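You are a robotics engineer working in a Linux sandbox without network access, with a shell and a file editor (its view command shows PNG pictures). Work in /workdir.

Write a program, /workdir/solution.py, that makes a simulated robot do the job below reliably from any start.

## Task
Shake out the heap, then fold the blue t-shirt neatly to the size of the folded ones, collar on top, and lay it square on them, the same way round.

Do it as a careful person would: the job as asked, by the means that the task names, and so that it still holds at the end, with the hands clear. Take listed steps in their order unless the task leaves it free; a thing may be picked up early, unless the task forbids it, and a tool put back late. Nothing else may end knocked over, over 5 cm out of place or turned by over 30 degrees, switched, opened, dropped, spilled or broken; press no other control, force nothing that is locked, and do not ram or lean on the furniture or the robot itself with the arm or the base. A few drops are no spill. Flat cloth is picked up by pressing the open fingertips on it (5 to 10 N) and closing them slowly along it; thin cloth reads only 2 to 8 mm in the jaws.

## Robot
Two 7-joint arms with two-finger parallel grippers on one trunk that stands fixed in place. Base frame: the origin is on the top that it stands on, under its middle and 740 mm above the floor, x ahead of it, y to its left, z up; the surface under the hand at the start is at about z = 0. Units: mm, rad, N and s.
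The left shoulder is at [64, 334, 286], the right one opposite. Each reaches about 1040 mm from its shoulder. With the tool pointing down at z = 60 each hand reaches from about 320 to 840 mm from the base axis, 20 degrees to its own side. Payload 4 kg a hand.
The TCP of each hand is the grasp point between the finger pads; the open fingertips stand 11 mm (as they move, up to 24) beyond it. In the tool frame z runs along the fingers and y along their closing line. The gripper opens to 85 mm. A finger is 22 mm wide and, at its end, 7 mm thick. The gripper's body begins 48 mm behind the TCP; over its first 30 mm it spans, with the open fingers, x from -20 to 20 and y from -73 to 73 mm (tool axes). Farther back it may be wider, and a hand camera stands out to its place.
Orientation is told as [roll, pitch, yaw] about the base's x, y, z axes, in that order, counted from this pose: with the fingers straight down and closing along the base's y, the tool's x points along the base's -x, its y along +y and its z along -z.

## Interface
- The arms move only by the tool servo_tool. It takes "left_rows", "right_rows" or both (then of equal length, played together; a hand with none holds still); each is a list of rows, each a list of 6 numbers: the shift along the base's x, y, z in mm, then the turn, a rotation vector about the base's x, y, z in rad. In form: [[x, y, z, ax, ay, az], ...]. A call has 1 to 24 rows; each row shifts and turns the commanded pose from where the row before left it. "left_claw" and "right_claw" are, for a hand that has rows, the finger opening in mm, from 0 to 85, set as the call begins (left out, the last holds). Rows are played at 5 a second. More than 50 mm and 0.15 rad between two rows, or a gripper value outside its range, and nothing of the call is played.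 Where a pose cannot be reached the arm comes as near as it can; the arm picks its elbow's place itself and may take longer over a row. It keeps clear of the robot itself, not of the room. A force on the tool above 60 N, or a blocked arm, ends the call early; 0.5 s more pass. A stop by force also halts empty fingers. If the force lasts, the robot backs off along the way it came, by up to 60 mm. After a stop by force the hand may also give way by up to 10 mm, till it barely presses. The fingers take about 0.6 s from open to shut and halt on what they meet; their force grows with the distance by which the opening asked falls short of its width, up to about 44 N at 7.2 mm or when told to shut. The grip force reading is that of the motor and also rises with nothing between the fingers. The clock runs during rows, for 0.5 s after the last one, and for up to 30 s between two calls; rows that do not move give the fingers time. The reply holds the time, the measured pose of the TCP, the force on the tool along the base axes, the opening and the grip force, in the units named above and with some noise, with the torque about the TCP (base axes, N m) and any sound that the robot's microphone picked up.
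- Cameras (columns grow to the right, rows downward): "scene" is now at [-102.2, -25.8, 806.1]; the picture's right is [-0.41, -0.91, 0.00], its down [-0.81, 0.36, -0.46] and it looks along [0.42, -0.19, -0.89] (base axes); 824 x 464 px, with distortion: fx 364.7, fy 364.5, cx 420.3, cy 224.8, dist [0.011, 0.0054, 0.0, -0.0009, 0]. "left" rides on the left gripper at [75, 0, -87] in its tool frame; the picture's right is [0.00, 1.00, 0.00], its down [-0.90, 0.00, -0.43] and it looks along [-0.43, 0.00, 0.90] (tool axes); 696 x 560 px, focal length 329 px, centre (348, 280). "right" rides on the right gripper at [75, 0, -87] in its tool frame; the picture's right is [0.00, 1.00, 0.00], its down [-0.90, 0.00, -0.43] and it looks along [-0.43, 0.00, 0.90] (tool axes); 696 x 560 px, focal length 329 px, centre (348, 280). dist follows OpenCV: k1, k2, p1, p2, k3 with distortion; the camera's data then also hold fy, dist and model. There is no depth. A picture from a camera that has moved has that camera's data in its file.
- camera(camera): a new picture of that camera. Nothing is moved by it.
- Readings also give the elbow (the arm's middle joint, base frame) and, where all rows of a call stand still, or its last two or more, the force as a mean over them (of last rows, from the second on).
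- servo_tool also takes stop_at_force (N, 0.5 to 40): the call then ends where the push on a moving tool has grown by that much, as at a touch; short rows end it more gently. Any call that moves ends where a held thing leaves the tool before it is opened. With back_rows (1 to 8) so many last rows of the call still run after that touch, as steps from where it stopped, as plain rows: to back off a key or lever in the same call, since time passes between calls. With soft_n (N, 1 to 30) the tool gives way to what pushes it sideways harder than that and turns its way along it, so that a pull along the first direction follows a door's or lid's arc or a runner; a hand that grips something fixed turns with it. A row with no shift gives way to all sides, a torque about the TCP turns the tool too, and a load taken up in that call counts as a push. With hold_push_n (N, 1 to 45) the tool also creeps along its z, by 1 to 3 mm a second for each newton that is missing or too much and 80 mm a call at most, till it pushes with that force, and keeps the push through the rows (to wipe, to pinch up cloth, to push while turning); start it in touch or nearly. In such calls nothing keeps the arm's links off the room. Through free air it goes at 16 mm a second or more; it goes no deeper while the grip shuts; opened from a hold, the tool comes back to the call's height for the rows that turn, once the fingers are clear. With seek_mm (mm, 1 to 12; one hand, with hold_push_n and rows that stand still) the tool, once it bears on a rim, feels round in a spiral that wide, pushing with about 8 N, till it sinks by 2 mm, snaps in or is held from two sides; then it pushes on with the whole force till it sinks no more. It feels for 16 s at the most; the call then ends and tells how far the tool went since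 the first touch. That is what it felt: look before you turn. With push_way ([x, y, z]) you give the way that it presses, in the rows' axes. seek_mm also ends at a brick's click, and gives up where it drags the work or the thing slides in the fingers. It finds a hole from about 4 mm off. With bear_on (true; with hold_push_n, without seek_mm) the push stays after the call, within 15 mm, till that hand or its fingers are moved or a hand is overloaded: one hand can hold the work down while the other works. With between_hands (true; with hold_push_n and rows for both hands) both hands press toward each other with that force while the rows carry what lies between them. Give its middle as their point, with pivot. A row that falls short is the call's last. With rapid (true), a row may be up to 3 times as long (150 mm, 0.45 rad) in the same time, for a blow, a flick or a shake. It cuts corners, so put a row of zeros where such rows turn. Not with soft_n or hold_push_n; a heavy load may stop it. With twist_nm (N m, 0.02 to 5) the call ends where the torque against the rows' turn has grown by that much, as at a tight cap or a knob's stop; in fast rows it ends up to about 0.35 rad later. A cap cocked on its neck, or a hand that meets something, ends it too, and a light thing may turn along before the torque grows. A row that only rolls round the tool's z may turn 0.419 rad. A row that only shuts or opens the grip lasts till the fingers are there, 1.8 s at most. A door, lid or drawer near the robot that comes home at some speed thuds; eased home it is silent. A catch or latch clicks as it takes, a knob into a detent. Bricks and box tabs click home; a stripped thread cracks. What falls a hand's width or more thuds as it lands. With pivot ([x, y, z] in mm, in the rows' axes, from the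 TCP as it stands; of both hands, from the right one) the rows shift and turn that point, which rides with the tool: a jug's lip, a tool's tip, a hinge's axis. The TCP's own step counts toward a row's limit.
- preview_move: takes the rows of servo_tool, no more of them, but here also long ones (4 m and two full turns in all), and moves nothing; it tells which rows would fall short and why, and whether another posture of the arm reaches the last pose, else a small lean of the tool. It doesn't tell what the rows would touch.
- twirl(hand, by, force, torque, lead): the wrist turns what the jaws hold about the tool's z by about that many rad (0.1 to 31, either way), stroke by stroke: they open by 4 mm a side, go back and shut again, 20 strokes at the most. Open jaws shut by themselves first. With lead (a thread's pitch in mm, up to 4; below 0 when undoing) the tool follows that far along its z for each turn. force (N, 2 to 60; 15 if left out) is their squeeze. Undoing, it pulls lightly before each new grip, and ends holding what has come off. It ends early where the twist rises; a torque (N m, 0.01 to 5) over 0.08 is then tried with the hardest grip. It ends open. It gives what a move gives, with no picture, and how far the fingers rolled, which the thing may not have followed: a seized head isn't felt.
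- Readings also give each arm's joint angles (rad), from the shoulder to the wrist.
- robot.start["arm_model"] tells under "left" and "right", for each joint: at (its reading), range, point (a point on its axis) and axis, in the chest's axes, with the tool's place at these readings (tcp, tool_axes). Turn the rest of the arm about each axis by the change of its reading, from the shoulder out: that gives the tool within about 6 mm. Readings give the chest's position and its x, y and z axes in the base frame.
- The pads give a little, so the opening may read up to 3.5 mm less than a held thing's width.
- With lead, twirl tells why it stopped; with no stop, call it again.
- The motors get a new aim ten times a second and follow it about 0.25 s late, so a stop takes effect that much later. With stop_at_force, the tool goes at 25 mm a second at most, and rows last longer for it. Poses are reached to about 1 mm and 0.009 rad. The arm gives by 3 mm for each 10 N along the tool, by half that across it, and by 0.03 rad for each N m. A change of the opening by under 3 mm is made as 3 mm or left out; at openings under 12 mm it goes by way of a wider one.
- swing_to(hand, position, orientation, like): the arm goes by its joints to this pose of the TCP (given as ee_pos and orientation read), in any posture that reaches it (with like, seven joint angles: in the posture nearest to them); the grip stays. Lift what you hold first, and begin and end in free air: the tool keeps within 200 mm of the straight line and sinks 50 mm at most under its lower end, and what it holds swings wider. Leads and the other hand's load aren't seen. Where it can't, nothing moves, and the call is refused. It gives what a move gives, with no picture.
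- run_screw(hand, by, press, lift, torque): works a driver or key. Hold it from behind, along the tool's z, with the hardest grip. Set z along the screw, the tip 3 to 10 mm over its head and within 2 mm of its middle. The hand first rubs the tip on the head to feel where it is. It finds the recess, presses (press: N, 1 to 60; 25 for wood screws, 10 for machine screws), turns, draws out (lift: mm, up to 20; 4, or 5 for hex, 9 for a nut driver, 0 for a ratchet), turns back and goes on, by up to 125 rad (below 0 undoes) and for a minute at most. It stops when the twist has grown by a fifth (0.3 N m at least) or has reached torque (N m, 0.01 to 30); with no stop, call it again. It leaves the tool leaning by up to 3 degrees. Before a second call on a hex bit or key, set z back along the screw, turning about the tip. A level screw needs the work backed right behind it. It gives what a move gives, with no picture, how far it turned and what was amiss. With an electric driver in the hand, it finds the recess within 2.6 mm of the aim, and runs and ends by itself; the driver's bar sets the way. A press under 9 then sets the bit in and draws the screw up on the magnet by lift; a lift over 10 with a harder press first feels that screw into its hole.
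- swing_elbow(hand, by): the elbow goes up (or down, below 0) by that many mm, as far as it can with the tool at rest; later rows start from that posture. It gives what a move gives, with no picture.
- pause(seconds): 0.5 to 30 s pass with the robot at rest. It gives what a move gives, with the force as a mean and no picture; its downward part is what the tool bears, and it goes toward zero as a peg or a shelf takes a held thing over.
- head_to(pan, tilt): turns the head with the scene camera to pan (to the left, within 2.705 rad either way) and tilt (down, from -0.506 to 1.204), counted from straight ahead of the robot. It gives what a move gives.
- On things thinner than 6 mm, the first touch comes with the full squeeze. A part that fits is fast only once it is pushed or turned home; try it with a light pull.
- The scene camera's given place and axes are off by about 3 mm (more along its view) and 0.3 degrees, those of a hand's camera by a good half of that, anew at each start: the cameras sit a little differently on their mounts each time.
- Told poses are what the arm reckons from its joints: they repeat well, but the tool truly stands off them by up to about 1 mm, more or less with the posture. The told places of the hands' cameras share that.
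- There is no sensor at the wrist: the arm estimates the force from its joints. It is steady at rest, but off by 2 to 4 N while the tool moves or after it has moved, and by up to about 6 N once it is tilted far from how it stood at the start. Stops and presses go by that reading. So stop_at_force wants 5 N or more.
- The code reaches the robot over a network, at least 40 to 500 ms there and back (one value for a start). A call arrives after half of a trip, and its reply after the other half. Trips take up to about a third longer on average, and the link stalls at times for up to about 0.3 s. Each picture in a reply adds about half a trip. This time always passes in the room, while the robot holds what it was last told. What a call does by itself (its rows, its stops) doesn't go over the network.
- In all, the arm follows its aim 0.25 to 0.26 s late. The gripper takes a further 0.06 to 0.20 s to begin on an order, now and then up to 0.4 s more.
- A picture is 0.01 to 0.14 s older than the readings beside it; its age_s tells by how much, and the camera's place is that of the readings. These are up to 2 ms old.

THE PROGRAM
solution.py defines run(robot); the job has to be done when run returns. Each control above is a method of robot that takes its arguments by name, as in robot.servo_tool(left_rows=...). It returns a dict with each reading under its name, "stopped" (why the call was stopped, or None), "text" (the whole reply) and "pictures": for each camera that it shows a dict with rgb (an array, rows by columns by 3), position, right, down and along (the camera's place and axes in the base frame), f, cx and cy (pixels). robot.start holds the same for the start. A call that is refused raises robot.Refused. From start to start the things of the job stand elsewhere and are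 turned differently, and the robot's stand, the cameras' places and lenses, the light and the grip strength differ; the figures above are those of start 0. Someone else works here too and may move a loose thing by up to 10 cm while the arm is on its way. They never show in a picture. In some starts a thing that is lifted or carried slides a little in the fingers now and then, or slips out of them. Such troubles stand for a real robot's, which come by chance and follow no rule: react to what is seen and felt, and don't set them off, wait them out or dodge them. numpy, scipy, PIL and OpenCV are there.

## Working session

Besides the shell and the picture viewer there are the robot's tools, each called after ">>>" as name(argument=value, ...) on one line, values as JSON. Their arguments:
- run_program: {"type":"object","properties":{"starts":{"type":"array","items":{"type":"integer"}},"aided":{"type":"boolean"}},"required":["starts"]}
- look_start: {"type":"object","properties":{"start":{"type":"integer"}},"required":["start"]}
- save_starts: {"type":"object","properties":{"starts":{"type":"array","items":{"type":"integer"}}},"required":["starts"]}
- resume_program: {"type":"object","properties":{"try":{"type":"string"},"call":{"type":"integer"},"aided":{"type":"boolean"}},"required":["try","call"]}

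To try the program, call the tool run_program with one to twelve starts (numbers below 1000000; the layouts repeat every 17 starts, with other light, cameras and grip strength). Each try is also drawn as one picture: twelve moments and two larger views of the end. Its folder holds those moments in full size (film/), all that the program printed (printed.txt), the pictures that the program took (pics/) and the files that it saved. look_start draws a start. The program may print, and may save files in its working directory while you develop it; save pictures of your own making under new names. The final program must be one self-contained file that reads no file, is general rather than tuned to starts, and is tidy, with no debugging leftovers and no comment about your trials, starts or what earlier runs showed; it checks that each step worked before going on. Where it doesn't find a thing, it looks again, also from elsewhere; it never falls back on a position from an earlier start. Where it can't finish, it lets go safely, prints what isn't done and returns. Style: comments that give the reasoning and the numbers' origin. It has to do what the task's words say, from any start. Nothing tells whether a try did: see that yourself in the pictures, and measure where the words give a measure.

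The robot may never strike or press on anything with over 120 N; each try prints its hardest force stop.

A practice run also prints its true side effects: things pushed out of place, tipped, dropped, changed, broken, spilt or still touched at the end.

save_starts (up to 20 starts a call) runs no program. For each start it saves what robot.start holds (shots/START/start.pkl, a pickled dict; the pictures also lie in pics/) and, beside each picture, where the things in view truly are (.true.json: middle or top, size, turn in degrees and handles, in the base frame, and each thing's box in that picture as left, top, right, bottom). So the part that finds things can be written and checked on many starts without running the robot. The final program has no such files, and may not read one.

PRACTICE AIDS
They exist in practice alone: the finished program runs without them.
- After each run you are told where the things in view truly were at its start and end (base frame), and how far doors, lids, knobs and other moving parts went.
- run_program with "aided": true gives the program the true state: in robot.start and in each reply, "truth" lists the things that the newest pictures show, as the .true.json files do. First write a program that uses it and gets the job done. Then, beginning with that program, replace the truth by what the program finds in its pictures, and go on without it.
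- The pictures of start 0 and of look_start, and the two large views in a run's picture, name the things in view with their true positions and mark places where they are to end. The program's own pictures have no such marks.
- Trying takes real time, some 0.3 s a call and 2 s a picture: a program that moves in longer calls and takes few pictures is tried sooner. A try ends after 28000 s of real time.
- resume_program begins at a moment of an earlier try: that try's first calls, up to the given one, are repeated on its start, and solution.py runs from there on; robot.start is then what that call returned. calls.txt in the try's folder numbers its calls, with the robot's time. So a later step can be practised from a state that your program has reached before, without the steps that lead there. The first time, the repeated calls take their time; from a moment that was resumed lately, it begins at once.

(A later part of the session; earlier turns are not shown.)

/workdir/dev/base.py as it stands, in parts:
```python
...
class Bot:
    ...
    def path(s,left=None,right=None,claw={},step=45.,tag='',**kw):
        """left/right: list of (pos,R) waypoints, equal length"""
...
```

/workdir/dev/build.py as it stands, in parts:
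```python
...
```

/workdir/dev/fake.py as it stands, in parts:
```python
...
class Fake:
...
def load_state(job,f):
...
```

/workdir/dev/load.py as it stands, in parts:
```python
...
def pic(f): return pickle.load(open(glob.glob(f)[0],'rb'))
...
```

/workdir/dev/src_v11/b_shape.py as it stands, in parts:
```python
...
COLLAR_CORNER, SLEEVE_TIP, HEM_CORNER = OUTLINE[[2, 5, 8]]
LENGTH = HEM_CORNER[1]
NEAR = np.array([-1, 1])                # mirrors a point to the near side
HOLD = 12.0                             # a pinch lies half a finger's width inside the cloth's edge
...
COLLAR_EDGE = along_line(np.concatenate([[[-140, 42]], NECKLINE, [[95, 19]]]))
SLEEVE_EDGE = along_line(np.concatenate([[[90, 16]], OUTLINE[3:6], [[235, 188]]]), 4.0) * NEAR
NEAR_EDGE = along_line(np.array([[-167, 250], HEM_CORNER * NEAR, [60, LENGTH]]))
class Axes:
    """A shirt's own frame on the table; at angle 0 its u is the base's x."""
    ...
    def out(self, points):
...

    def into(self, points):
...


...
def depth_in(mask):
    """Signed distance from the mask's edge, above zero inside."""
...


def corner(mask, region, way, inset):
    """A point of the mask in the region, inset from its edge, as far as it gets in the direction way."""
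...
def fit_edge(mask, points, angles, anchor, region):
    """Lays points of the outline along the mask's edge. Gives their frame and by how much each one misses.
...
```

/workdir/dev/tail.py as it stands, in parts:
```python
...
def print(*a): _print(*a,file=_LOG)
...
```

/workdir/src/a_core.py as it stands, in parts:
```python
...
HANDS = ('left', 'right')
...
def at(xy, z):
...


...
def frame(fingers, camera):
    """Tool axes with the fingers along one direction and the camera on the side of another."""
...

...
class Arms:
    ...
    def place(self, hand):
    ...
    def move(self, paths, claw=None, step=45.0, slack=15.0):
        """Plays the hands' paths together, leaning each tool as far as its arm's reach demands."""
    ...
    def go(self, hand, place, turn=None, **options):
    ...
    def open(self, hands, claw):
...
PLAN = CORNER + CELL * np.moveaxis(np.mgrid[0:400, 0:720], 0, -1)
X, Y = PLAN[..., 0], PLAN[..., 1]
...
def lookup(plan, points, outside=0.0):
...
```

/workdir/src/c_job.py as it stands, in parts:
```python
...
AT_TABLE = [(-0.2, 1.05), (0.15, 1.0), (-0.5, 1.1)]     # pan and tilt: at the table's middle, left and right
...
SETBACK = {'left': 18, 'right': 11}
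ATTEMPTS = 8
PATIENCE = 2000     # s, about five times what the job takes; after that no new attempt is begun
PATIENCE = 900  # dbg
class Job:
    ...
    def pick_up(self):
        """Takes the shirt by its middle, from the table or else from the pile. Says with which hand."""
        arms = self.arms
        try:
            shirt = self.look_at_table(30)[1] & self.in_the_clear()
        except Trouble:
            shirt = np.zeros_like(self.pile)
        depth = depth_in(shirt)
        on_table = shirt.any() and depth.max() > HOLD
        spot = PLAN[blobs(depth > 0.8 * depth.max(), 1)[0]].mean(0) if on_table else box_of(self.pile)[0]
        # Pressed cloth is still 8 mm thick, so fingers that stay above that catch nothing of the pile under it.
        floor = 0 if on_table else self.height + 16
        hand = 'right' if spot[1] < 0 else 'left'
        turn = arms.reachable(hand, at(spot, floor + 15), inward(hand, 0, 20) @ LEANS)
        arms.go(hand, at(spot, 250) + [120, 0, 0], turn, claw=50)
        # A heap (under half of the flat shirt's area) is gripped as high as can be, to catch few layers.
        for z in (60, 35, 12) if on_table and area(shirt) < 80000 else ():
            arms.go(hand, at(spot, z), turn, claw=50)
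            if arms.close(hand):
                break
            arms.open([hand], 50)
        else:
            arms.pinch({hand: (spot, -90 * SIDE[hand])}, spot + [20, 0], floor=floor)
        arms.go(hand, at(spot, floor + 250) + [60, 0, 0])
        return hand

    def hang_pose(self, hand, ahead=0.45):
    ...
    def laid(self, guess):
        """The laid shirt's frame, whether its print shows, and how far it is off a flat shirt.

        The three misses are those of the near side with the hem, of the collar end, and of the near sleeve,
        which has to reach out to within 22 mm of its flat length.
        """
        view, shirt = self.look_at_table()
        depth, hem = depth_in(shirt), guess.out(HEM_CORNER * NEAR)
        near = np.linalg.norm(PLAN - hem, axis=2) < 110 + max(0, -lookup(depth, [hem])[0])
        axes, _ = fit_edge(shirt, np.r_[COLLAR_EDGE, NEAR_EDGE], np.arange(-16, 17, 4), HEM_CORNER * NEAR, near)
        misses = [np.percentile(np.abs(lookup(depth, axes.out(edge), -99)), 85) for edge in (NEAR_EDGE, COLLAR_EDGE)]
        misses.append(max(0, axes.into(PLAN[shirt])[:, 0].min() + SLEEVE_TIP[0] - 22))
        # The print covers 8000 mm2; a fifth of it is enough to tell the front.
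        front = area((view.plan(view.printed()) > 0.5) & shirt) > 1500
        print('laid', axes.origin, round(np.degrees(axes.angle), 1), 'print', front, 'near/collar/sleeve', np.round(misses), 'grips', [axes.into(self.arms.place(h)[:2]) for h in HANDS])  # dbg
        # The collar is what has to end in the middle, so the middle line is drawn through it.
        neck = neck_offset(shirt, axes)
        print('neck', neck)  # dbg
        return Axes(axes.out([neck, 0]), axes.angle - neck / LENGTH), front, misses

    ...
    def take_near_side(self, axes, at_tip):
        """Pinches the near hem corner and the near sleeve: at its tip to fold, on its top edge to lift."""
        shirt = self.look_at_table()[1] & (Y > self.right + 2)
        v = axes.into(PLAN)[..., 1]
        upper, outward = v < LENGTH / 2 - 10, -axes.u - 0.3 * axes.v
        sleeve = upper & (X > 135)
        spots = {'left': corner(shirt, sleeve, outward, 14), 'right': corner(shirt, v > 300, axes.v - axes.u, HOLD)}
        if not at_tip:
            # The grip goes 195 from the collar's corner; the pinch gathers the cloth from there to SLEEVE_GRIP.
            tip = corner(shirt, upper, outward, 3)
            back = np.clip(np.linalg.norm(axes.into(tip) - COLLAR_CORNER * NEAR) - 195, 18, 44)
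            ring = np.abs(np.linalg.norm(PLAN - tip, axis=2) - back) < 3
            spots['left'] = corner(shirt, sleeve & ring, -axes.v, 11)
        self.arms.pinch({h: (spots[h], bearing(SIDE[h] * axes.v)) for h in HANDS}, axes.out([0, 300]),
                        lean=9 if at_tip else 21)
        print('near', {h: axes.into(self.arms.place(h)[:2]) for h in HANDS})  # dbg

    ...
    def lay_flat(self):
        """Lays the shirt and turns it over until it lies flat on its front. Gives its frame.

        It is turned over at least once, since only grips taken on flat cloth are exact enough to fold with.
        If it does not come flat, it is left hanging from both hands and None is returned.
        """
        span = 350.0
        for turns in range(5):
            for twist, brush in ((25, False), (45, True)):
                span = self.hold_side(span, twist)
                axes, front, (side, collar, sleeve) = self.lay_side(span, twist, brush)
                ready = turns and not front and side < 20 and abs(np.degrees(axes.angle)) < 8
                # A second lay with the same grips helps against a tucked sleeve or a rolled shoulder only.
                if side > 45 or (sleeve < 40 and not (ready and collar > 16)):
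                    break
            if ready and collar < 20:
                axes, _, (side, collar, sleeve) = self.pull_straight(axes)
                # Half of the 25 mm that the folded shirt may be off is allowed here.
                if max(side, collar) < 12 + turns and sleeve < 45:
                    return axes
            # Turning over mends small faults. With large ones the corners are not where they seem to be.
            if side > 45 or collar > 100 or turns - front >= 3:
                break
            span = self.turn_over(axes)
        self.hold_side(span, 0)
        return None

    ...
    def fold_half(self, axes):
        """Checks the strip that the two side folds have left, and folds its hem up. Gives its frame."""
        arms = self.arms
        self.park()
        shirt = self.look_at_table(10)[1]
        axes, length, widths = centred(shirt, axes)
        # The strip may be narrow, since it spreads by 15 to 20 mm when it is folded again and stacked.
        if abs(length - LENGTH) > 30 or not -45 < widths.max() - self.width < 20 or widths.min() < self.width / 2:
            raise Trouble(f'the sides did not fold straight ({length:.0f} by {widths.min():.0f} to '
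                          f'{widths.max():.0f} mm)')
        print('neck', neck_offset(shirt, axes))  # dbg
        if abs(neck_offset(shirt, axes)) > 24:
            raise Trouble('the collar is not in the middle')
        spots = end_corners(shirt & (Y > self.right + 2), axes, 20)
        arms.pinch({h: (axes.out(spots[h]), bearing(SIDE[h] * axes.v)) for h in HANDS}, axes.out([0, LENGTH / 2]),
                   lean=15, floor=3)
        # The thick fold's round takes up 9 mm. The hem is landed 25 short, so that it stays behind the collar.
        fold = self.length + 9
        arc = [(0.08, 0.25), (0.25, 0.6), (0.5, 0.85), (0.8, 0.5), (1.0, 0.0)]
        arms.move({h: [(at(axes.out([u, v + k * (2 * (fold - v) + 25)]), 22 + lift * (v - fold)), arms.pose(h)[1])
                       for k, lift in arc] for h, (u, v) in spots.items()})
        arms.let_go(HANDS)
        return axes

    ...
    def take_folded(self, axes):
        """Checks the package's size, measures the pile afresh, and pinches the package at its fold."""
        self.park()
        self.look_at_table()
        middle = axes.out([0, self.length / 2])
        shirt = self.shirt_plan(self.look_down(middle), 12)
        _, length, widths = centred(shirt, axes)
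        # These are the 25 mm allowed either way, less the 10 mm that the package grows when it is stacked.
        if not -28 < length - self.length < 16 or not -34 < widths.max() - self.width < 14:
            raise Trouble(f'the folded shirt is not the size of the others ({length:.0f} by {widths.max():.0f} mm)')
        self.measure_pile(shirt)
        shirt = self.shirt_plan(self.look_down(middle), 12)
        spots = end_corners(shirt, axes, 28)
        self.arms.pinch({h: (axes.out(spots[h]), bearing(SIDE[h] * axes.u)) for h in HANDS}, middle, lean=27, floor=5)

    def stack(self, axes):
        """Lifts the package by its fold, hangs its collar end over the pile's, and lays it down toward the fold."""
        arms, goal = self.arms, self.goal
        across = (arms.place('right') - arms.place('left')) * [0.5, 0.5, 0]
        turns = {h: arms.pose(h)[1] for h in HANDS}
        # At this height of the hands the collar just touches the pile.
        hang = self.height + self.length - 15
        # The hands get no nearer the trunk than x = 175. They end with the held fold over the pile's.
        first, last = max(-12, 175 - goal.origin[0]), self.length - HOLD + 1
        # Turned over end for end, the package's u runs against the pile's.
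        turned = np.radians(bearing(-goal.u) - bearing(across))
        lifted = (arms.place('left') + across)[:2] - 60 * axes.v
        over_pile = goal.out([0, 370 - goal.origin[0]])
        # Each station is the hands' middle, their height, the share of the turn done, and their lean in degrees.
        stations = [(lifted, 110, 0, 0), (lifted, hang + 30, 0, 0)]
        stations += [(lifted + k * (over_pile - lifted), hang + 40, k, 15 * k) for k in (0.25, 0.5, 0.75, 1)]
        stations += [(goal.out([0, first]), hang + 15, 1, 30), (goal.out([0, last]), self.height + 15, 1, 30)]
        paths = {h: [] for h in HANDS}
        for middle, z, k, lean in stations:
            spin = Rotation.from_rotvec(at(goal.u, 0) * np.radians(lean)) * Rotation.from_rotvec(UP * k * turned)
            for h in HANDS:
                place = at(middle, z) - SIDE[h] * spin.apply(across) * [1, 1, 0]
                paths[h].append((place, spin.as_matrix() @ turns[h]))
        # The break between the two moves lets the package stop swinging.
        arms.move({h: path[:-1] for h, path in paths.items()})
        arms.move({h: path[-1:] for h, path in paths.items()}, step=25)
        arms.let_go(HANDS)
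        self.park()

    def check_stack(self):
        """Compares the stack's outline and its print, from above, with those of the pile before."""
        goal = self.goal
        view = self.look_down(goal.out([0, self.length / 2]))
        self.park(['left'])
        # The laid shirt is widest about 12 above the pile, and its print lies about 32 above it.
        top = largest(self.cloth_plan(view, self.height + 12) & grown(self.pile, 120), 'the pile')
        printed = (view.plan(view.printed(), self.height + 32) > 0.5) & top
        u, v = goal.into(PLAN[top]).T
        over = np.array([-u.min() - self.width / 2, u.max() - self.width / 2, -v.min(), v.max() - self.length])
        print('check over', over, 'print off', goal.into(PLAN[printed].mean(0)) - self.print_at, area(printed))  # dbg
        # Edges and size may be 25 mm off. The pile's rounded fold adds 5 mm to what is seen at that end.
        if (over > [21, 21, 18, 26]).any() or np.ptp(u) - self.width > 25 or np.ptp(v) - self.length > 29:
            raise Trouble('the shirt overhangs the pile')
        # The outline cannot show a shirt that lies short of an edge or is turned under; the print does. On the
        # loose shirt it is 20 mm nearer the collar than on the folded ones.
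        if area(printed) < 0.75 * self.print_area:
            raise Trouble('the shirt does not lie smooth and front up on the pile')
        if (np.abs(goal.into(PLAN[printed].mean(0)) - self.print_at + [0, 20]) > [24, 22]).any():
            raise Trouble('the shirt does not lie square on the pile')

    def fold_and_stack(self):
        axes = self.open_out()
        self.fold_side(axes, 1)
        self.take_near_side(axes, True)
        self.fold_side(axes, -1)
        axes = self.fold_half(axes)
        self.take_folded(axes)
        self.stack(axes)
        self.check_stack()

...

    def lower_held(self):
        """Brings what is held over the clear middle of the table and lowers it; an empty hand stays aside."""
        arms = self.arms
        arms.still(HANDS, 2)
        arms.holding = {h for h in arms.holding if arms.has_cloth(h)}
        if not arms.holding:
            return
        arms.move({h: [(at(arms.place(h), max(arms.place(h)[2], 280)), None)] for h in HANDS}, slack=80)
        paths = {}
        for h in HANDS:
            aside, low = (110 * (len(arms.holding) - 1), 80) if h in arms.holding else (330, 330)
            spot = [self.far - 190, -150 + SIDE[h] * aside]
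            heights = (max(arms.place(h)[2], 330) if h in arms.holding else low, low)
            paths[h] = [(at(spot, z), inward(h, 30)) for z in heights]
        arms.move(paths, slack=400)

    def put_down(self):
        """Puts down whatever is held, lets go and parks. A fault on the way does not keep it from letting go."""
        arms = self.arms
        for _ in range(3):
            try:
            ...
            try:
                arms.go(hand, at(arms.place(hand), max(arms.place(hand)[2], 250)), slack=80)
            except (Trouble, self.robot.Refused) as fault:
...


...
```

View /tmp/a.png

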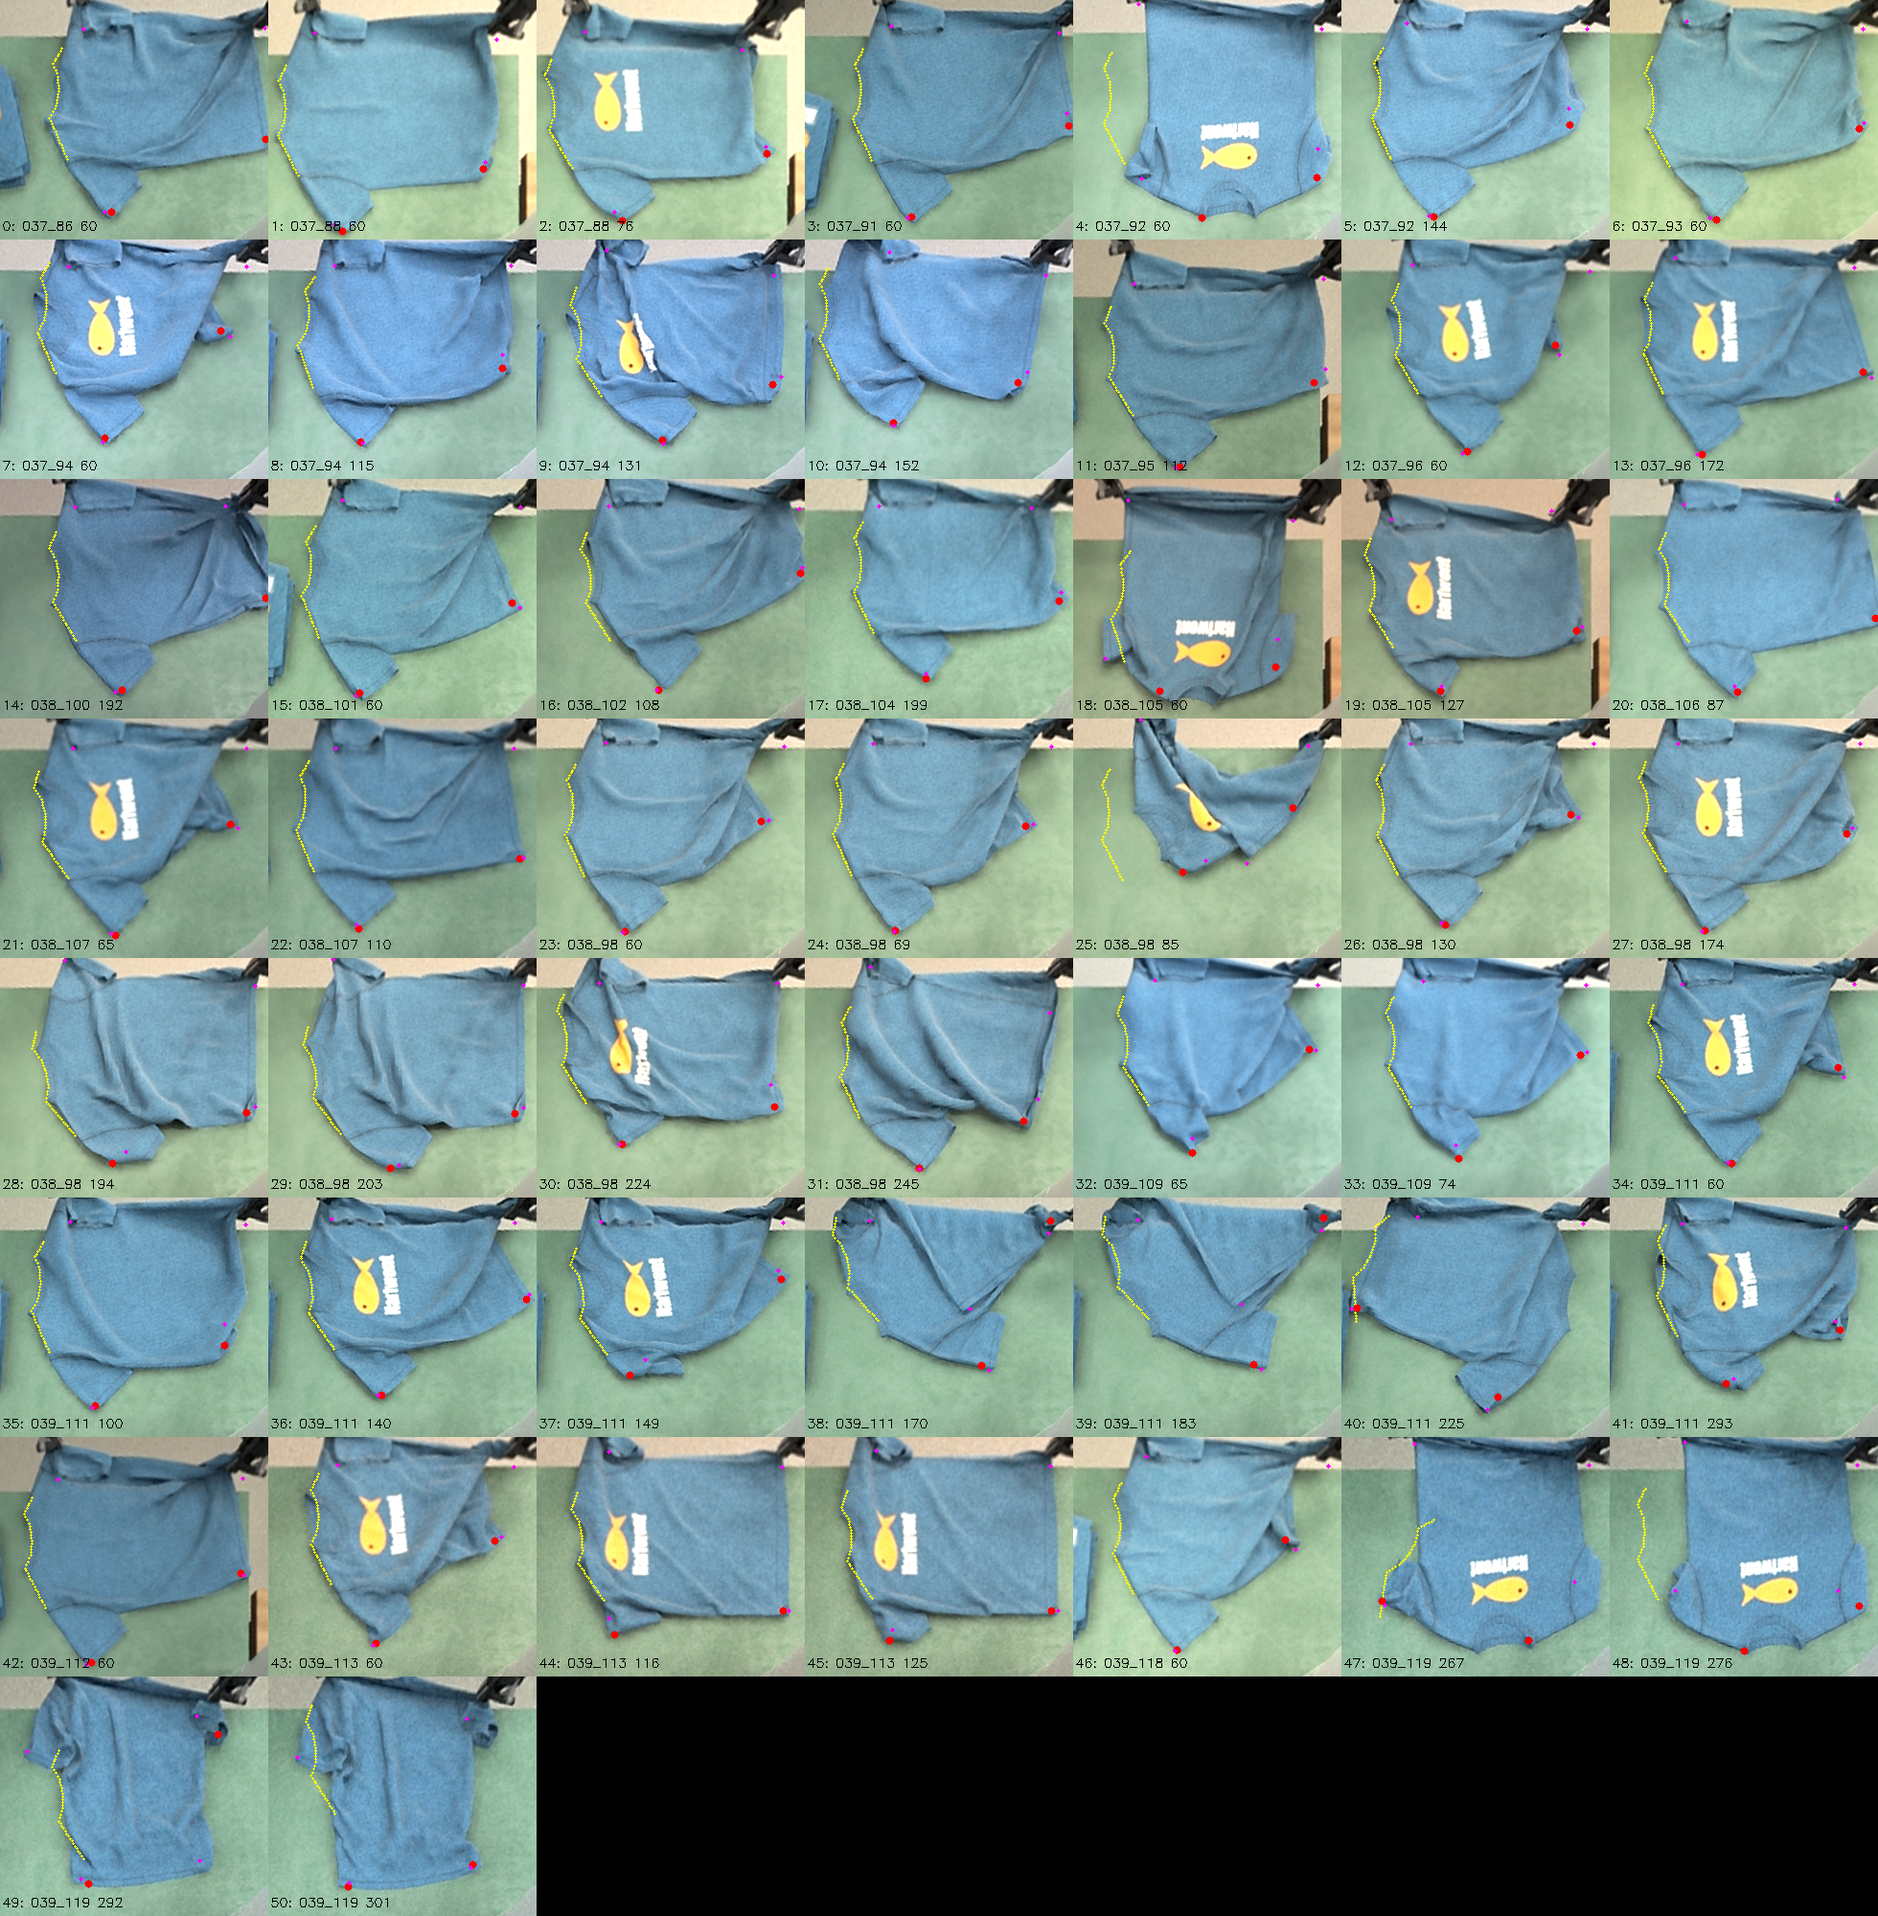

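```bash
cd /workdir && python3 - <<'EOF'
def sub(f,a,b,n=1):
    s=open(f).read(); assert s.count(a)==n,(a,s.count(a)); open(f,'w').write(s.replace(a,b))
A,B,C='src/a_core.py','src/b_shape.py','src/c_job.py'
sub(C,"""        depth, hem = depth_in(shirt), guess.out(HEM_CORNER * NEAR)
        near = np.linalg.norm(PLAN - hem, axis=2) < 110 + max(0, -lookup(depth, [hem])[0])
        axes, _ = fit_edge(shirt, np.r_[COLLAR_EDGE, NEAR_EDGE], np.arange(-16, 17, 4), HEM_CORNER * NEAR, near)
        misses = [np.percentile(np.abs(lookup(depth, axes.out(edge), -99)), 85) for edge in (NEAR_EDGE, COLLAR_EDGE)]
        misses.append(max(0, axes.into(PLAN[shirt])[:, 0].min() + SLEEVE_TIP[0] - 22))
""","""        depth = depth_in(shirt)

        def fitted(edge, anchor, reach):
            spot = guess.out(anchor)
            near = np.linalg.norm(PLAN - spot, axis=2) < reach + abs(lookup(depth, [spot])[0])
            return fit_edge(shirt, edge, np.arange(-16, 17, 4), anchor, near)[0]

        def miss(axes, edge):
            return np.percentile(np.abs(lookup(depth, axes.out(edge), -99)), 85)

        axes = fitted(np.r_[COLLAR_EDGE, NEAR_EDGE], HEM_CORNER * NEAR, 100)
        if max(miss(axes, NEAR_EDGE), miss(axes, COLLAR_EDGE)) > ASTRAY:
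            # A twisted hem spoils that fit, but then the collar end still lies flat and gives the frame.
            upper = fitted(COLLAR_EDGE, COLLAR_CORNER * NEAR, 60)
            if miss(upper, COLLAR_EDGE) < 18 and miss(upper, SLEEVE_EDGE) < 35 and abs(np.degrees(upper.angle)) < 13:
                axes = upper
        sleeve = max(0, axes.into(PLAN[shirt])[:, 0].min() + SLEEVE_TIP[0] - 22)
        misses = miss(axes, NEAR_EDGE), miss(axes, COLLAR_EDGE), sleeve
""")
sub(C,"""                if side > 45 or (sleeve < 40 and not (ready and collar > 16)):""","""                if max(side, collar) > ASTRAY or (sleeve < 40 and not (ready and collar > 16)):""")
sub(C,"""            # Turning over mends small faults. With large ones the corners are not where they seem to be.
            if side > 45 or collar > 100 or turns - front >= 3:""","""            # Turning over mends most faults, but unless the collar is found the corners cannot be told apart.
            if collar > ASTRAY or turns - front >= 3:""")
sub(C,"""ATTEMPTS = 8
""","""ASTRAY = 45         # an edge that misses the flat shirt's outline by more is folded or twisted, not just slack
ATTEMPTS = 8
""")
sub(C,"""        v = axes.into(PLAN)[..., 1]
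        upper, outward = v < LENGTH / 2 - 10, -axes.u - 0.3 * axes.v
        sleeve = upper & (X > 135)
        spots = {'left': corner(shirt, sleeve, outward, 14), 'right': corner(shirt, v > 300, axes.v - axes.u, HOLD)}
""","""        u, v = np.moveaxis(axes.into(PLAN), -1, 0)
        upper, outward = v < LENGTH / 2 - 10, -axes.u - 0.3 * axes.v
        # A twisted hem pulls its near corner in toward the middle line, but not beyond it.
        sleeve, hem = upper & (X > 135), (v > 300) & (u < 10)
        spots = {'left': corner(shirt, sleeve, outward, 14), 'right': corner(shirt, hem, 1.5 * axes.v - axes.u, HOLD)}
""")
# 6
sub(C,"fold = self.length + 9","fold = self.length + 11")
sub(C,"# The thick fold's round takes up 9 mm.","# The thick fold's round takes up 11 mm.")
sub(C,'''"""Checks the package's size, measures the pile afresh, and pinches the package at its fold."""''','''"""Checks the package's size, measures the pile afresh, and pinches the package's fold. Gives its length."""''')
sub(C,"""middle, lean=27, floor=5)

    def stack(self, axes):""","""middle, lean=27, floor=5)
        return length

    def stack(self, axes, length):""")
sub(C,"""        # The hands get no nearer the trunk than x = 175. They end with the held fold over the pile's.
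        first, last = max(-12, 175 - goal.origin[0]), self.length - HOLD + 1
""","""        # The hands get no nearer the trunk than x = 175. They end with the package's middle over the pile's;
        # its fold rolls out by 2 mm when it is let go.
        first, last = max(-12, 175 - goal.origin[0]), (self.length + length) / 2 - HOLD - 2
""")
sub(C,"""        self.take_folded(axes)
        self.stack(axes)
""","""        self.stack(axes, self.take_folded(axes))
""")
# 7
sub(C,"""        # The outline cannot show a shirt that lies short of an edge or is turned under; the print does. On the
        # loose shirt it is 20 mm nearer the collar than on the folded ones.
""","""        # The outline cannot show a shirt that lies short of an edge or is turned under; the print does. On the
        # loose shirt it is 20 mm nearer the collar than on the folded ones, and 8 mm to the side.
""")
sub(C,"self.print_at + [0, 20]) > [24, 22]).any()","self.print_at + [8, 20]) > [20, 22]).any()")
EOF
cat > dev/twist3.py <<'EOF'
exec(open('dev/fake.py').read())
import re,sys,io,contextlib,os
for d in sorted(sum((glob.glob('runs/'+r+'*') for r in sys.argv[1:]),[])):
    sts=sorted(glob.glob(d+'/s*_lay_side.st'))
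    old=[l for l in open(d+'/log.txt') if l.startswith('laid')]
    for st in sts:
        n=int(os.path.basename(st)[1:4]); fs=[f for f in sorted(glob.glob(d+'/p*_scene.pkl')) if int(os.path.basename(f)[1:4])>n]
        if not fs or pic(fs[0])['tag']!='lay_side': continue
        p=pic(fs[0]); r=Fake(int(d.split('start')[1])%17); job=Job(r); load_state(job,st); job.eyes.head=AT_TABLE[0]
        r.camera=lambda camera:{'pictures':{camera:p}}
        collar=min(Y[job.pile].min()-10,job.right+LENGTH+45); foot=np.clip(job.far-360,165,200)
        guess=Axes([foot+230,collar-15],0)
        with contextlib.redirect_stdout(io.StringIO()):
            try: axes,front,m=job.laid(guess)
            except Trouble as e: print(d,n,e,file=sys.stderr); continue
        got={}
        job.arms.pinch=lambda spots,*a,**k: got.update(spots)
        with contextlib.redirect_stdout(io.StringIO()):
            try: job.take_near_side(axes,False)
            except Trouble as e: got={}
        c=np.array(p['truth']['own_corners'])[:,:2]
        e=np.linalg.norm(c[:2]-got['right'][0],axis=1).min() if got else -1; es=np.linalg.norm(c[2:]-got['left'][0],axis=1).min() if got else -1
        if max(m[:2])>30 or e>28: print(d[5:],n,'angle %.0f'%np.degrees(axes.angle),np.round(m),'REHANG' if m[1]>ASTRAY else 'flip','err hem %.0f sleeve %.0f'%(e,es))
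EOF
python3 dev/twist3.py 037 038 039
```

```text
037_start86 60 angle -3 [66. 12.  0.] flip err hem 14 sleeve 34
037_start88 60 angle -18 [31.  9.  0.] flip err hem 31 sleeve 45
037_start88 76 angle 4 [46.  3.  0.] flip err hem 15 sleeve 21
037_start91 60 angle 12 [11. 40.  0.] flip err hem 27 sleeve 27
037_start91 78 angle 9 [4. 7. 0.] flip err hem 47 sleeve 23
037_start91 98 angle 2 [ 2. 14.  5.] flip err hem 28 sleeve 41
037_start91 116 angle 6 [5. 6. 0.] flip err hem 29 sleeve 41
037_start91 136 angle 3 [ 4. 23.  0.] flip err hem 35 sleeve 31
037_start91 145 angle 4 [ 2. 25.  0.] flip err hem 37 sleeve 42
037_start92 60 angle 8 [139. 126.   0.] REHANG err hem 305 sleeve 105
037_start92 144 angle -2 [88.  2.  0.] flip err hem 34 sleeve 40
037_start92 165 angle 7 [ 2.  7. 31.] flip err hem 28 sleeve 38
037_start93 60 angle 10 [11. 42.  0.] flip err hem 15 sleeve 36
037_start94 60 angle 2 [129.  17.   0.] flip err hem 23 sleeve 33
037_start94 115 angle -6 [80.  7.  5.] flip err hem 28 sleeve 44
037_start94 131 angle -9 [ 9. 39.  0.] flip err hem 49 sleeve 101
037_start94 152 angle -16 [ 9. 37.  0.] flip err hem 39 sleeve 101
037_start95 112 angle 9 [19. 35.  0.] flip err hem 36 sleeve 41
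037_start96 60 angle -12 [133.   5.   0.] flip err hem 93 sleeve 44
037_start96 172 angle 16 [ 4. 41. 23.] flip err hem 20 sleeve 18
038_start100 192 angle 13 [22. 40.  0.] flip err hem 9 sleeve 41
038_start101 60 angle -4 [91.  4.  0.] flip err hem 19 sleeve 42
038_start101 81 angle 6 [ 4.  9. 22.] flip err hem 36 sleeve 13
038_start102 108 angle 6 [79.  2.  0.] flip err hem 13 sleeve 36
038_start102 129 angle 9 [ 3.  8. 36.] flip err hem 33 sleeve 36
038_start104 199 angle -0 [64.  3. 10.] flip err hem 19 sleeve 32
038_start105 60 angle 3 [128. 139.   0.] REHANG err hem 300 sleeve 106
038_start105 127 angle -0 [ 5. 36. 11.] flip err hem 15 sleeve 40
038_start106 87 angle 9 [ 2. 37.  9.] flip err hem 15 sleeve 33
038_start107 65 angle 8 [86. 10.  0.] flip err hem 16 sleeve 37
038_start107 110 angle 6 [ 2. 37.  3.] flip err hem 7 sleeve 35
038_start98 60 angle -2 [124.   3.   0.] flip err hem 16 sleeve 43
038_start98 69 angle -3 [121.   2.   0.] flip err hem 15 sleeve 46
038_start98 85 angle -15 [ 52. 100.   0.] REHANG err hem 79 sleeve 101
038_start98 130 angle 1 [125.   2.   0.] flip err hem 16 sleeve 31
038_start98 174 angle 5 [55.  8.  0.] flip err hem 16 sleeve 37
038_start98 194 angle -6 [ 6. 34.  1.] flip err hem 26 sleeve 66
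038_start98 203 angle 6 [ 6. 39.  0.] flip err hem 24 sleeve 60
038_start98 224 angle -0 [ 6. 36. 25.] flip err hem 48 sleeve 27
038_start98 245 angle -16 [11. 44.  0.] flip err hem 57 sleeve 121
039_start109 65 angle 7 [98.  9.  0.] flip err hem 14 sleeve 19
039_start109 74 angle 3 [100.   4.   0.] flip err hem 16 sleeve 24
039_start111 60 angle 10 [92.  7.  0.] flip err hem 23 sleeve 37
039_start111 100 angle -4 [58.  3.  0.] flip err hem 44 sleeve 44
039_start111 140 angle 8 [51.  6.  0.] flip err hem 11 sleeve 31
039_start111 149 angle 42 [15. 79. 77.] REHANG err hem 17 sleeve 57
039_start111 170 angle -11 [ 14. 110.  81.] REHANG err hem 119 sleeve 193
039_start111 183 angle -11 [ 10. 108.  81.] REHANG err hem 127 sleeve 193
039_start111 225 angle 2 [63. 65.  0.] REHANG err hem 381 sleeve 182
039_start111 293 angle -10 [72.  9.  0.] flip err hem 23 sleeve 79
039_start112 60 angle 7 [ 8. 31.  0.] flip err hem 6 sleeve 44
039_start112 76 angle 2 [4. 7. 8.] flip err hem 30 sleeve 10
039_start113 60 angle 25 [ 12. 104.   0.] REHANG err hem 10 sleeve 27
039_start113 116 angle -4 [ 2. 36. 42.] flip err hem 12 sleeve 15
039_start113 125 angle -4 [ 2. 38. 26.] flip err hem 13 sleeve 17
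039_start118 60 angle -0 [139.   2.   0.] flip err hem 29 sleeve 46
039_start119 267 angle 10 [14. 75. 64.] REHANG err hem 288 sleeve 170
039_start119 276 angle 22 [13. 92. 64.] REHANG err hem 288 sleeve 178
039_start119 292 angle 13 [  5. 173.  82.] REHANG err hem 12 sleeve 287
039_start119 301 angle 13 [  9. 174.  82.] REHANG err hem 7 sleeve 280
```

```bash
cd /workdir && sed -i 's/upper = fitted(COLLAR_EDGE, COLLAR_CORNER \* NEAR, 60)/upper = fitted(np.r_[COLLAR_EDGE, SLEEVE_EDGE[::2]], COLLAR_CORNER * NEAR, 60)/' src/c_job.py && python3 dev/twist3.py 037 038 039 | awk '{print}' | grep -E "REHANG|\[ ?(4[6-9]|[5-9][0-9]|1[0-9][0-9])\."
```

```text
037_start86 60 angle 10 [ 1. 50.  0.] REHANG err hem 14 sleeve 24
037_start88 76 angle 4 [46.  3.  0.] flip err hem 17 sleeve 21
037_start92 60 angle 8 [139. 126.   0.] REHANG err hem 305 sleeve 105
037_start92 144 angle -2 [86.  3.  0.] flip err hem 34 sleeve 40
037_start94 60 angle 4 [122.  17.   0.] flip err hem 23 sleeve 31
037_start94 115 angle -3 [58. 14.  0.] flip err hem 27 sleeve 47
037_start96 60 angle 8 [143.  16.   0.] flip err hem 22 sleeve 28
038_start101 60 angle -3 [80.  9.  0.] flip err hem 19 sleeve 43
038_start102 108 angle 7 [71.  5.  0.] flip err hem 13 sleeve 36
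038_start104 199 angle 1 [61.  6.  0.] flip err hem 19 sleeve 33
038_start105 60 angle 3 [128. 139.   0.] REHANG err hem 300 sleeve 106
038_start107 65 angle 6 [108.  12.   0.] flip err hem 16 sleeve 29
038_start98 60 angle -1 [115.   8.   0.] flip err hem 15 sleeve 43
038_start98 69 angle -1 [115.   3.   0.] flip err hem 15 sleeve 46
038_start98 85 angle -15 [ 52. 100.   0.] REHANG err hem 79 sleeve 101
038_start98 130 angle 2 [117.   4.   0.] flip err hem 16 sleeve 33
038_start98 174 angle 1 [67. 10.  0.] flip err hem 20 sleeve 37
039_start109 65 angle 4 [108.   8.   0.] flip err hem 14 sleeve 17
039_start109 74 angle 3 [100.   5.   0.] flip err hem 16 sleeve 24
039_start111 60 angle 7 [100.  14.   0.] flip err hem 23 sleeve 26
039_start111 100 angle -3 [54.  4.  0.] flip err hem 42 sleeve 44
039_start111 149 angle -11 [77.  9.  0.] flip err hem 86 sleeve 69
039_start111 170 angle -11 [ 14. 110.  81.] REHANG err hem 119 sleeve 193
039_start111 183 angle -11 [ 10. 108.  81.] REHANG err hem 127 sleeve 193
039_start111 225 angle 2 [63. 65.  0.] REHANG err hem 381 sleeve 182
039_start111 293 angle -9 [71.  8.  0.] flip err hem 23 sleeve 79
039_start113 60 angle 5 [104.  14.   0.] flip err hem 13 sleeve 29
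039_start118 60 angle 0 [136.   4.   0.] flip err hem 29 sleeve 45
039_start119 267 angle 10 [14. 75. 64.] REHANG err hem 288 sleeve 170
039_start119 276 angle 22 [13. 92. 64.] REHANG err hem 288 sleeve 178
039_start119 292 angle 13 [  5. 173.  82.] REHANG err hem 12 sleeve 287
039_start119 301 angle 13 [  9. 174.  82.] REHANG err hem 7 sleeve 280
```

```bash
cd /workdir && cp src/c_job.py /tmp/c.py && sed -i "s/^            if miss(upper, COLLAR_EDGE) < 18/            print('upper', miss(upper, COLLAR_EDGE).round(), miss(upper, SLEEVE_EDGE).round(), np.degrees(upper.angle).round())  # dbg\n&/" src/c_job.py && sed -e 's/with contextlib.redirect_stdout(io.StringIO()):/with contextlib.redirect_stdout(buf):/' -e 's/^        guess=/        buf=io.StringIO(); guess=/' -e "s/if max(m\[:2\])>30 or e>28: print(/if 'upper' in buf.getvalue(): print(buf.getvalue().splitlines()[0],/" dev/twist3.py > /tmp/t.py && python3 /tmp/t.py 033 037 038 039
```

```text
upper 26.0 41.0 12.0 033_start76 98 angle -13 [ 1. 74. 25.] REHANG err hem 11 sleeve 56
upper 17.0 5.0 6.0 033_start77 59 angle 11 [178.  17.   0.] flip err hem 10 sleeve 11
upper 9.0 4.0 8.0 033_start78 101 angle 10 [130.   9.   0.] flip err hem 89 sleeve 27
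upper 18.0 11.0 -1.0 037_start86 60 angle 10 [ 1. 50.  0.] REHANG err hem 14 sleeve 24
upper 3.0 5.0 3.0 037_start88 76 angle 4 [46.  3.  0.] flip err hem 17 sleeve 21
upper 19.0 39.0 -6.0 037_start92 60 angle 8 [139. 126.   0.] REHANG err hem 305 sleeve 105
upper 3.0 3.0 -3.0 037_start92 144 angle -2 [86.  3.  0.] flip err hem 34 sleeve 40
upper 17.0 3.0 0.0 037_start94 60 angle 4 [122.  17.   0.] flip err hem 23 sleeve 31
upper 14.0 11.0 -4.0 037_start94 115 angle -3 [58. 14.  0.] flip err hem 27 sleeve 47
upper 16.0 2.0 5.0 037_start96 60 angle 8 [143.  16.   0.] flip err hem 22 sleeve 28
upper 9.0 4.0 -4.0 038_start101 60 angle -3 [80.  9.  0.] flip err hem 19 sleeve 43
upper 5.0 4.0 6.0 038_start102 108 angle 7 [71.  5.  0.] flip err hem 13 sleeve 36
upper 6.0 19.0 -1.0 038_start104 199 angle 1 [61.  6.  0.] flip err hem 19 sleeve 33
upper 23.0 27.0 -11.0 038_start105 60 angle 3 [128. 139.   0.] REHANG err hem 300 sleeve 106
upper 12.0 2.0 4.0 038_start107 65 angle 6 [108.  12.   0.] flip err hem 16 sleeve 29
upper 8.0 3.0 -2.0 038_start98 60 angle -1 [115.   8.   0.] flip err hem 15 sleeve 43
upper 3.0 3.0 -2.0 038_start98 69 angle -1 [115.   3.   0.] flip err hem 15 sleeve 46
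upper 8.0 40.0 3.0 038_start98 85 angle -15 [ 52. 100.   0.] REHANG err hem 79 sleeve 101
upper 4.0 10.0 1.0 038_start98 130 angle 2 [117.   4.   0.] flip err hem 16 sleeve 33
upper 10.0 4.0 -0.0 038_start98 174 angle 1 [67. 10.  0.] flip err hem 20 sleeve 37
upper 8.0 7.0 1.0 039_start109 65 angle 4 [108.   8.   0.] flip err hem 14 sleeve 17
upper 5.0 6.0 1.0 039_start109 74 angle 3 [100.   5.   0.] flip err hem 16 sleeve 24
upper 14.0 2.0 4.0 039_start111 60 angle 7 [100.  14.   0.] flip err hem 23 sleeve 26
upper 4.0 10.0 -4.0 039_start111 100 angle -3 [54.  4.  0.] flip err hem 42 sleeve 44
upper 11.0 4.0 7.0 039_start111 140 angle 9 [45. 11.  0.] flip err hem 11 sleeve 31
upper 9.0 10.0 -11.0 039_start111 149 angle -11 [77.  9.  0.] flip err hem 86 sleeve 69
upper 13.0 13.0 17.0 039_start111 170 angle -11 [ 14. 110.  81.] REHANG err hem 119 sleeve 193
upper 12.0 14.0 18.0 039_start111 183 angle -11 [ 10. 108.  81.] REHANG err hem 127 sleeve 193
upper 86.0 19.0 10.0 039_start111 225 angle 2 [63. 65.  0.] REHANG err hem 381 sleeve 182
upper 8.0 14.0 -3.0 039_start111 293 angle -9 [71.  8.  0.] flip err hem 23 sleeve 79
upper 14.0 4.0 1.0 039_start113 60 angle 5 [104.  14.   0.] flip err hem 13 sleeve 29
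upper 4.0 3.0 -1.0 039_start118 60 angle 0 [136.   4.   0.] flip err hem 29 sleeve 45
upper 35.0 47.0 -3.0 039_start119 267 angle 10 [14. 75. 64.] REHANG err hem 288 sleeve 170
upper 27.0 46.0 -3.0 039_start119 276 angle 22 [13. 92. 64.] REHANG err hem 288 sleeve 178
upper 78.0 10.0 -20.0 039_start119 292 angle 13 [  5. 173.  82.] REHANG err hem 12 sleeve 287
upper 86.0 5.0 -25.0 039_start119 301 angle 13 [  9. 174.  82.] REHANG err hem 7 sleeve 280
```

```bash
cd /workdir && python3 - <<'EOF'
def sub(f,a,b,n=1):
    s=open(f).read(); assert s.count(a)==n,(a,s.count(a)); open(f,'w').write(s.replace(a,b))
A,B,C='src/a_core.py','src/b_shape.py','src/c_job.py'
sub(C,"if miss(upper, COLLAR_EDGE) < 18 and miss(upper, SLEEVE_EDGE) < 35 and abs(np.degrees(upper.angle)) < 13:","if max(miss(upper, COLLAR_EDGE), miss(upper, SLEEVE_EDGE)) < 21 and abs(np.degrees(upper.angle)) < 10:")
sub(C,"""    def lower_held(self):""","""    def lifted(self, hand):
        \"\"\"A path up and away from the trunk, to where the arm is free to move in all directions.\"\"\"
        return [(np.maximum(self.arms.place(hand), [300, -np.inf, 280]), None)]

    def lower_held(self):""")
sub(C,"arms.move({h: [(at(arms.place(h), max(arms.place(h)[2], 280)), None)] for h in HANDS}, slack=80)","arms.move({h: self.lifted(h) for h in HANDS}, slack=80)")
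sub(C,"arms.go(hand, at(arms.place(hand), max(arms.place(hand)[2], 250)), slack=80)","arms.move({hand: self.lifted(hand)}, slack=80)")
sub(C,"""        lifted = (arms.place('left') + across)[:2] - 60 * axes.v""","""        raised = (arms.place('left') + across)[:2] - 60 * axes.v""")
sub(C,"[(lifted, 110, 0, 0), (lifted, hang + 30, 0, 0)]","[(raised, 110, 0, 0), (raised, hang + 30, 0, 0)]")
sub(C,"[(lifted + k * (over_pile - lifted), hang","[(raised + k * (over_pile - raised), hang")
EOF
cat dev/dry.py; python3 dev/dry.py 038_start106 2>&1 | tail -30; python3 dev/dry.py 037_start85 2>&1 | tail -30
```

```text
exec(open('dev/fake.py').read())
import sys
d=glob.glob('runs/'+(sys.argv[1] if len(sys.argv)>1 else '027_start40')+'*')[0]
files=[(f,pic(f)['tag'],f.split('_')[-1][:-4]) for f in sorted(glob.glob(d+'/p*.pkl'))]
r=Fake(int(d.split('start')[1])%17); r.verbose=len(sys.argv)>2; stage=['']; pos=[0]; lastpic={}
def wrap(name):
    f=getattr(Job,name)
    def g(self,*a,**k):
        stage.append(name)
        if r.verbose: print('==',name)
        try: return f(self,*a,**k)
        finally: stage.pop()
    setattr(Job,name,g)
for n in open('dev/stages.txt').read().split():
    if hasattr(Job,n): wrap(n)
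def cam(camera):
    if stage[-1]=="open_out" and not any(f[1]=="open_out" for f in files): stage.append("take_sleeve"); x=cam(camera); stage.pop(); return x
    if stage[-1] in("","pick_up") and camera=="scene" and pos[0]>20: return {"pictures":{camera:pic(files[-1][0])}}
    if stage[-1]=="check_stack" and camera=="scene": return {"pictures":{camera:pic(lastpic[("fold_half","scene")])}}
    key=(stage[-1],camera)
    nxt=[i for i in range(pos[0],len(files)) if files[i][1:]==key]
    if nxt and (nxt[0]==pos[0] or key not in lastpic or lastpic.get('last')!=key): pos[0]=nxt[0]+1; lastpic[key]=files[nxt[0]][0]
    lastpic['last']=key
    return {'pictures':{camera:pic(lastpic[key])}}
r.camera=cam
run(r); print(r.t)
sag 21.0 362.927583341838
sag 17.0 368.3578202278816
sag 19.0 368.3578202278816
laid [409.3  92.9] -0.7 print False near/collar/sleeve [3. 7. 4.] grips [array([204.8,  97.5]), array([160.1, 466.4])]
neck 0
laid [425.5  93.8] -0.4 print False near/collar/sleeve [2. 6. 0.] grips [array([202.3,  97. ]), array([160.1, 466.4])]
neck 0
fold 1 left [202.3  97. ] [-41.2 122.2]
fold 1 right [160.1 466.4] [-45.2 466.4]
   r 9 [ 278. -381.   29.] fingers [  0.  50. -87.] q [-0.7  0.7  0.   2.4 -0.7  0.6  3.1] sw 1 gap 259 LIMIT [7] e 0.00
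   r 3 [ 278. -381.   29.] fingers [  0.  50. -87.] q [-0.7  0.7  0.   2.4 -0.7  0.6  3.1] sw 1 gap 261 LIMIT [7] e 0.00
   r 3 [ 278. -381.   29.] fingers [  0.  50. -87.] q [-0.7  0.7  0.   2.4 -0.7  0.6  3.1] sw 1 gap 261 LIMIT [7] e 0.00
near {'left': array([-234. ,  144.9]), 'right': array([-144.5,  463.8])}
fold -1 left [-234.   144.9] [ 13.5 153.2]
fold -1 right [-144.5  463.8] [-14.4 463.8]
outline v 8.0 482.0 
   near [-83. -89. -91. -91. -91. -93. -92. -96. -96. -96. -98. -98. -98. -99. -99. -99. -99. -97. -97. -97. -95.] 
   far  [ 97.  99. 101.  99.  99.  99. 100. 100. 100. 100.  98.  94.  88.  85.  81.  83.  79.  75.  75.  75.  75.]
neck -10
corners {'left': array([-65.5, 460.6]), 'right': array([ 67.6, 455.2])}
outline v -13.0 223.0 
   near [ -88.  -91.  -94.  -97.  -97. -100. -101. -100.  -97.] 
   far  [ 90.  94.  95.  96.  97.  98.  99.  98. 100.]
pile [329.5 254.4] -5.856010437011729 213.87338256835938 240.88092041015625 38.0 0.9990289674676648 [ -8.3 153.9] 8728.0
corners {'left': array([-72. , 204.9]), 'right': array([ 72.6, 208.5])}
   l 24 [383. 333. 325.] fingers [-26. -43. -86.] q [ 0.3  0.4  0.9  1.6 -0.5  1.8  2.2] sw -20 gap 98 LIMIT [] e 0.00
   r 24 [366. 167. 324.] fingers [-19.  48. -86.] q [ 0.5  0.5 -0.5  1.3 -0.3  1.1  0.6] sw -17 gap 98 LIMIT [] e 0.00
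check over [1.2 5.6 1.6 7.9] print off [  4.7 -20.8] 8000.0
The shirt lies folded on the pile.
264.0
near {'left': array([-202.7,  130.1]), 'right': array([-138.5,  460.4])}
sag 18.0 336.53799173487323
sag 18.0 336.53799173487323
laid [418.5 104. ] -0.3 print False near/collar/sleeve [ 9. 11.  0.] grips [array([192.9, 106. ]), array([145.5, 442.8])]
neck -6
laid [417.3 105.4] 0.4 print False near/collar/sleeve [ 8. 11.  0.] grips [array([200.5, 111.1]), array([146.7, 447. ])]
neck -2
fold 1 left [202.  111.9] [-49.  127.1]
fold 1 right [146.8 447.6] [-32.7 447.6]
   r 9 [ 278. -374.   29.] fingers [ -1.  54. -84.] q [-0.8  0.7  0.   2.3 -0.7  0.6  3.1] sw -0 gap 246 LIMIT [7] e 0.00
   r 3 [ 278. -374.   29.] fingers [ -1.  54. -84.] q [-0.8  0.7  0.   2.3 -0.7  0.6  3.1] sw -0 gap 273 LIMIT [7] e 0.00
   r 3 [ 278. -374.   29.] fingers [ -1.  54. -84.] q [-0.8  0.7  0.   2.3 -0.7  0.6  3.1] sw -0 gap 273 LIMIT [7] e 0.00
near {'left': array([-239.4,  132.1]), 'right': array([-142.3,  464.9])}
fold -1 left [-239.4  132.1] [ 11.4 151.2]
fold -1 right [-142.3  464.9] [-15.8 464.9]
outline v 9.0 487.0 
   near [ -94.  -96.  -98. -101. -101. -101. -103. -103. -104. -102. -100.  -98.  -96.  -95.  -93.  -89.  -87.  -85.  -82.  -80.  -76.] 
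   far  [90. 90. 90. 90. 93. 93. 93. 95. 94. 92. 90. 86. 82. 77. 79. 79. 79. 79. 80. 80. 78.]
neck 0
corners {'left': array([-56.5, 461.6]), 'right': array([ 63.6, 449.6])}
outline v -12.0 222.0 
   near [-75. -77. -81. -84. -88. -86. -88. -91. -93.] 
   far  [101. 101. 103. 103. 102. 102. 102. 101. 101.]
pile [382.7 306.8] 8.13010311126709 215.84921264648438 241.06239318847656 31.0 0.9991118811818868 [ -7.5 154.7] 8840.0
corners {'left': array([-62.9, 201.5]), 'right': array([ 73.3, 209.5])}
   l 22 [250. 368. 291.] fingers [-35. -51. -79.] q [ 0.4  0.4  1.3  1.9 -0.3  1.8  2.3] sw -27 gap 93 LIMIT [] e 0.00
   r 22 [274. 211. 290.] fingers [-53.  38. -76.] q [ 0.5  0.8 -0.6  1.2 -0.3  1.3  0.7] sw -26 gap 93 LIMIT [] e 0.00
check over [-1.4  0.3 -0.3  9.9] print off [ -8.1 -28. ] 8484.0
The shirt lies folded on the pile.
187.60000000000005
```

```bash
cd /workdir && rm -rf dev/src_v12 && cp -r src dev/src_v12 && python3 dev/build.py
```

```text
built
```

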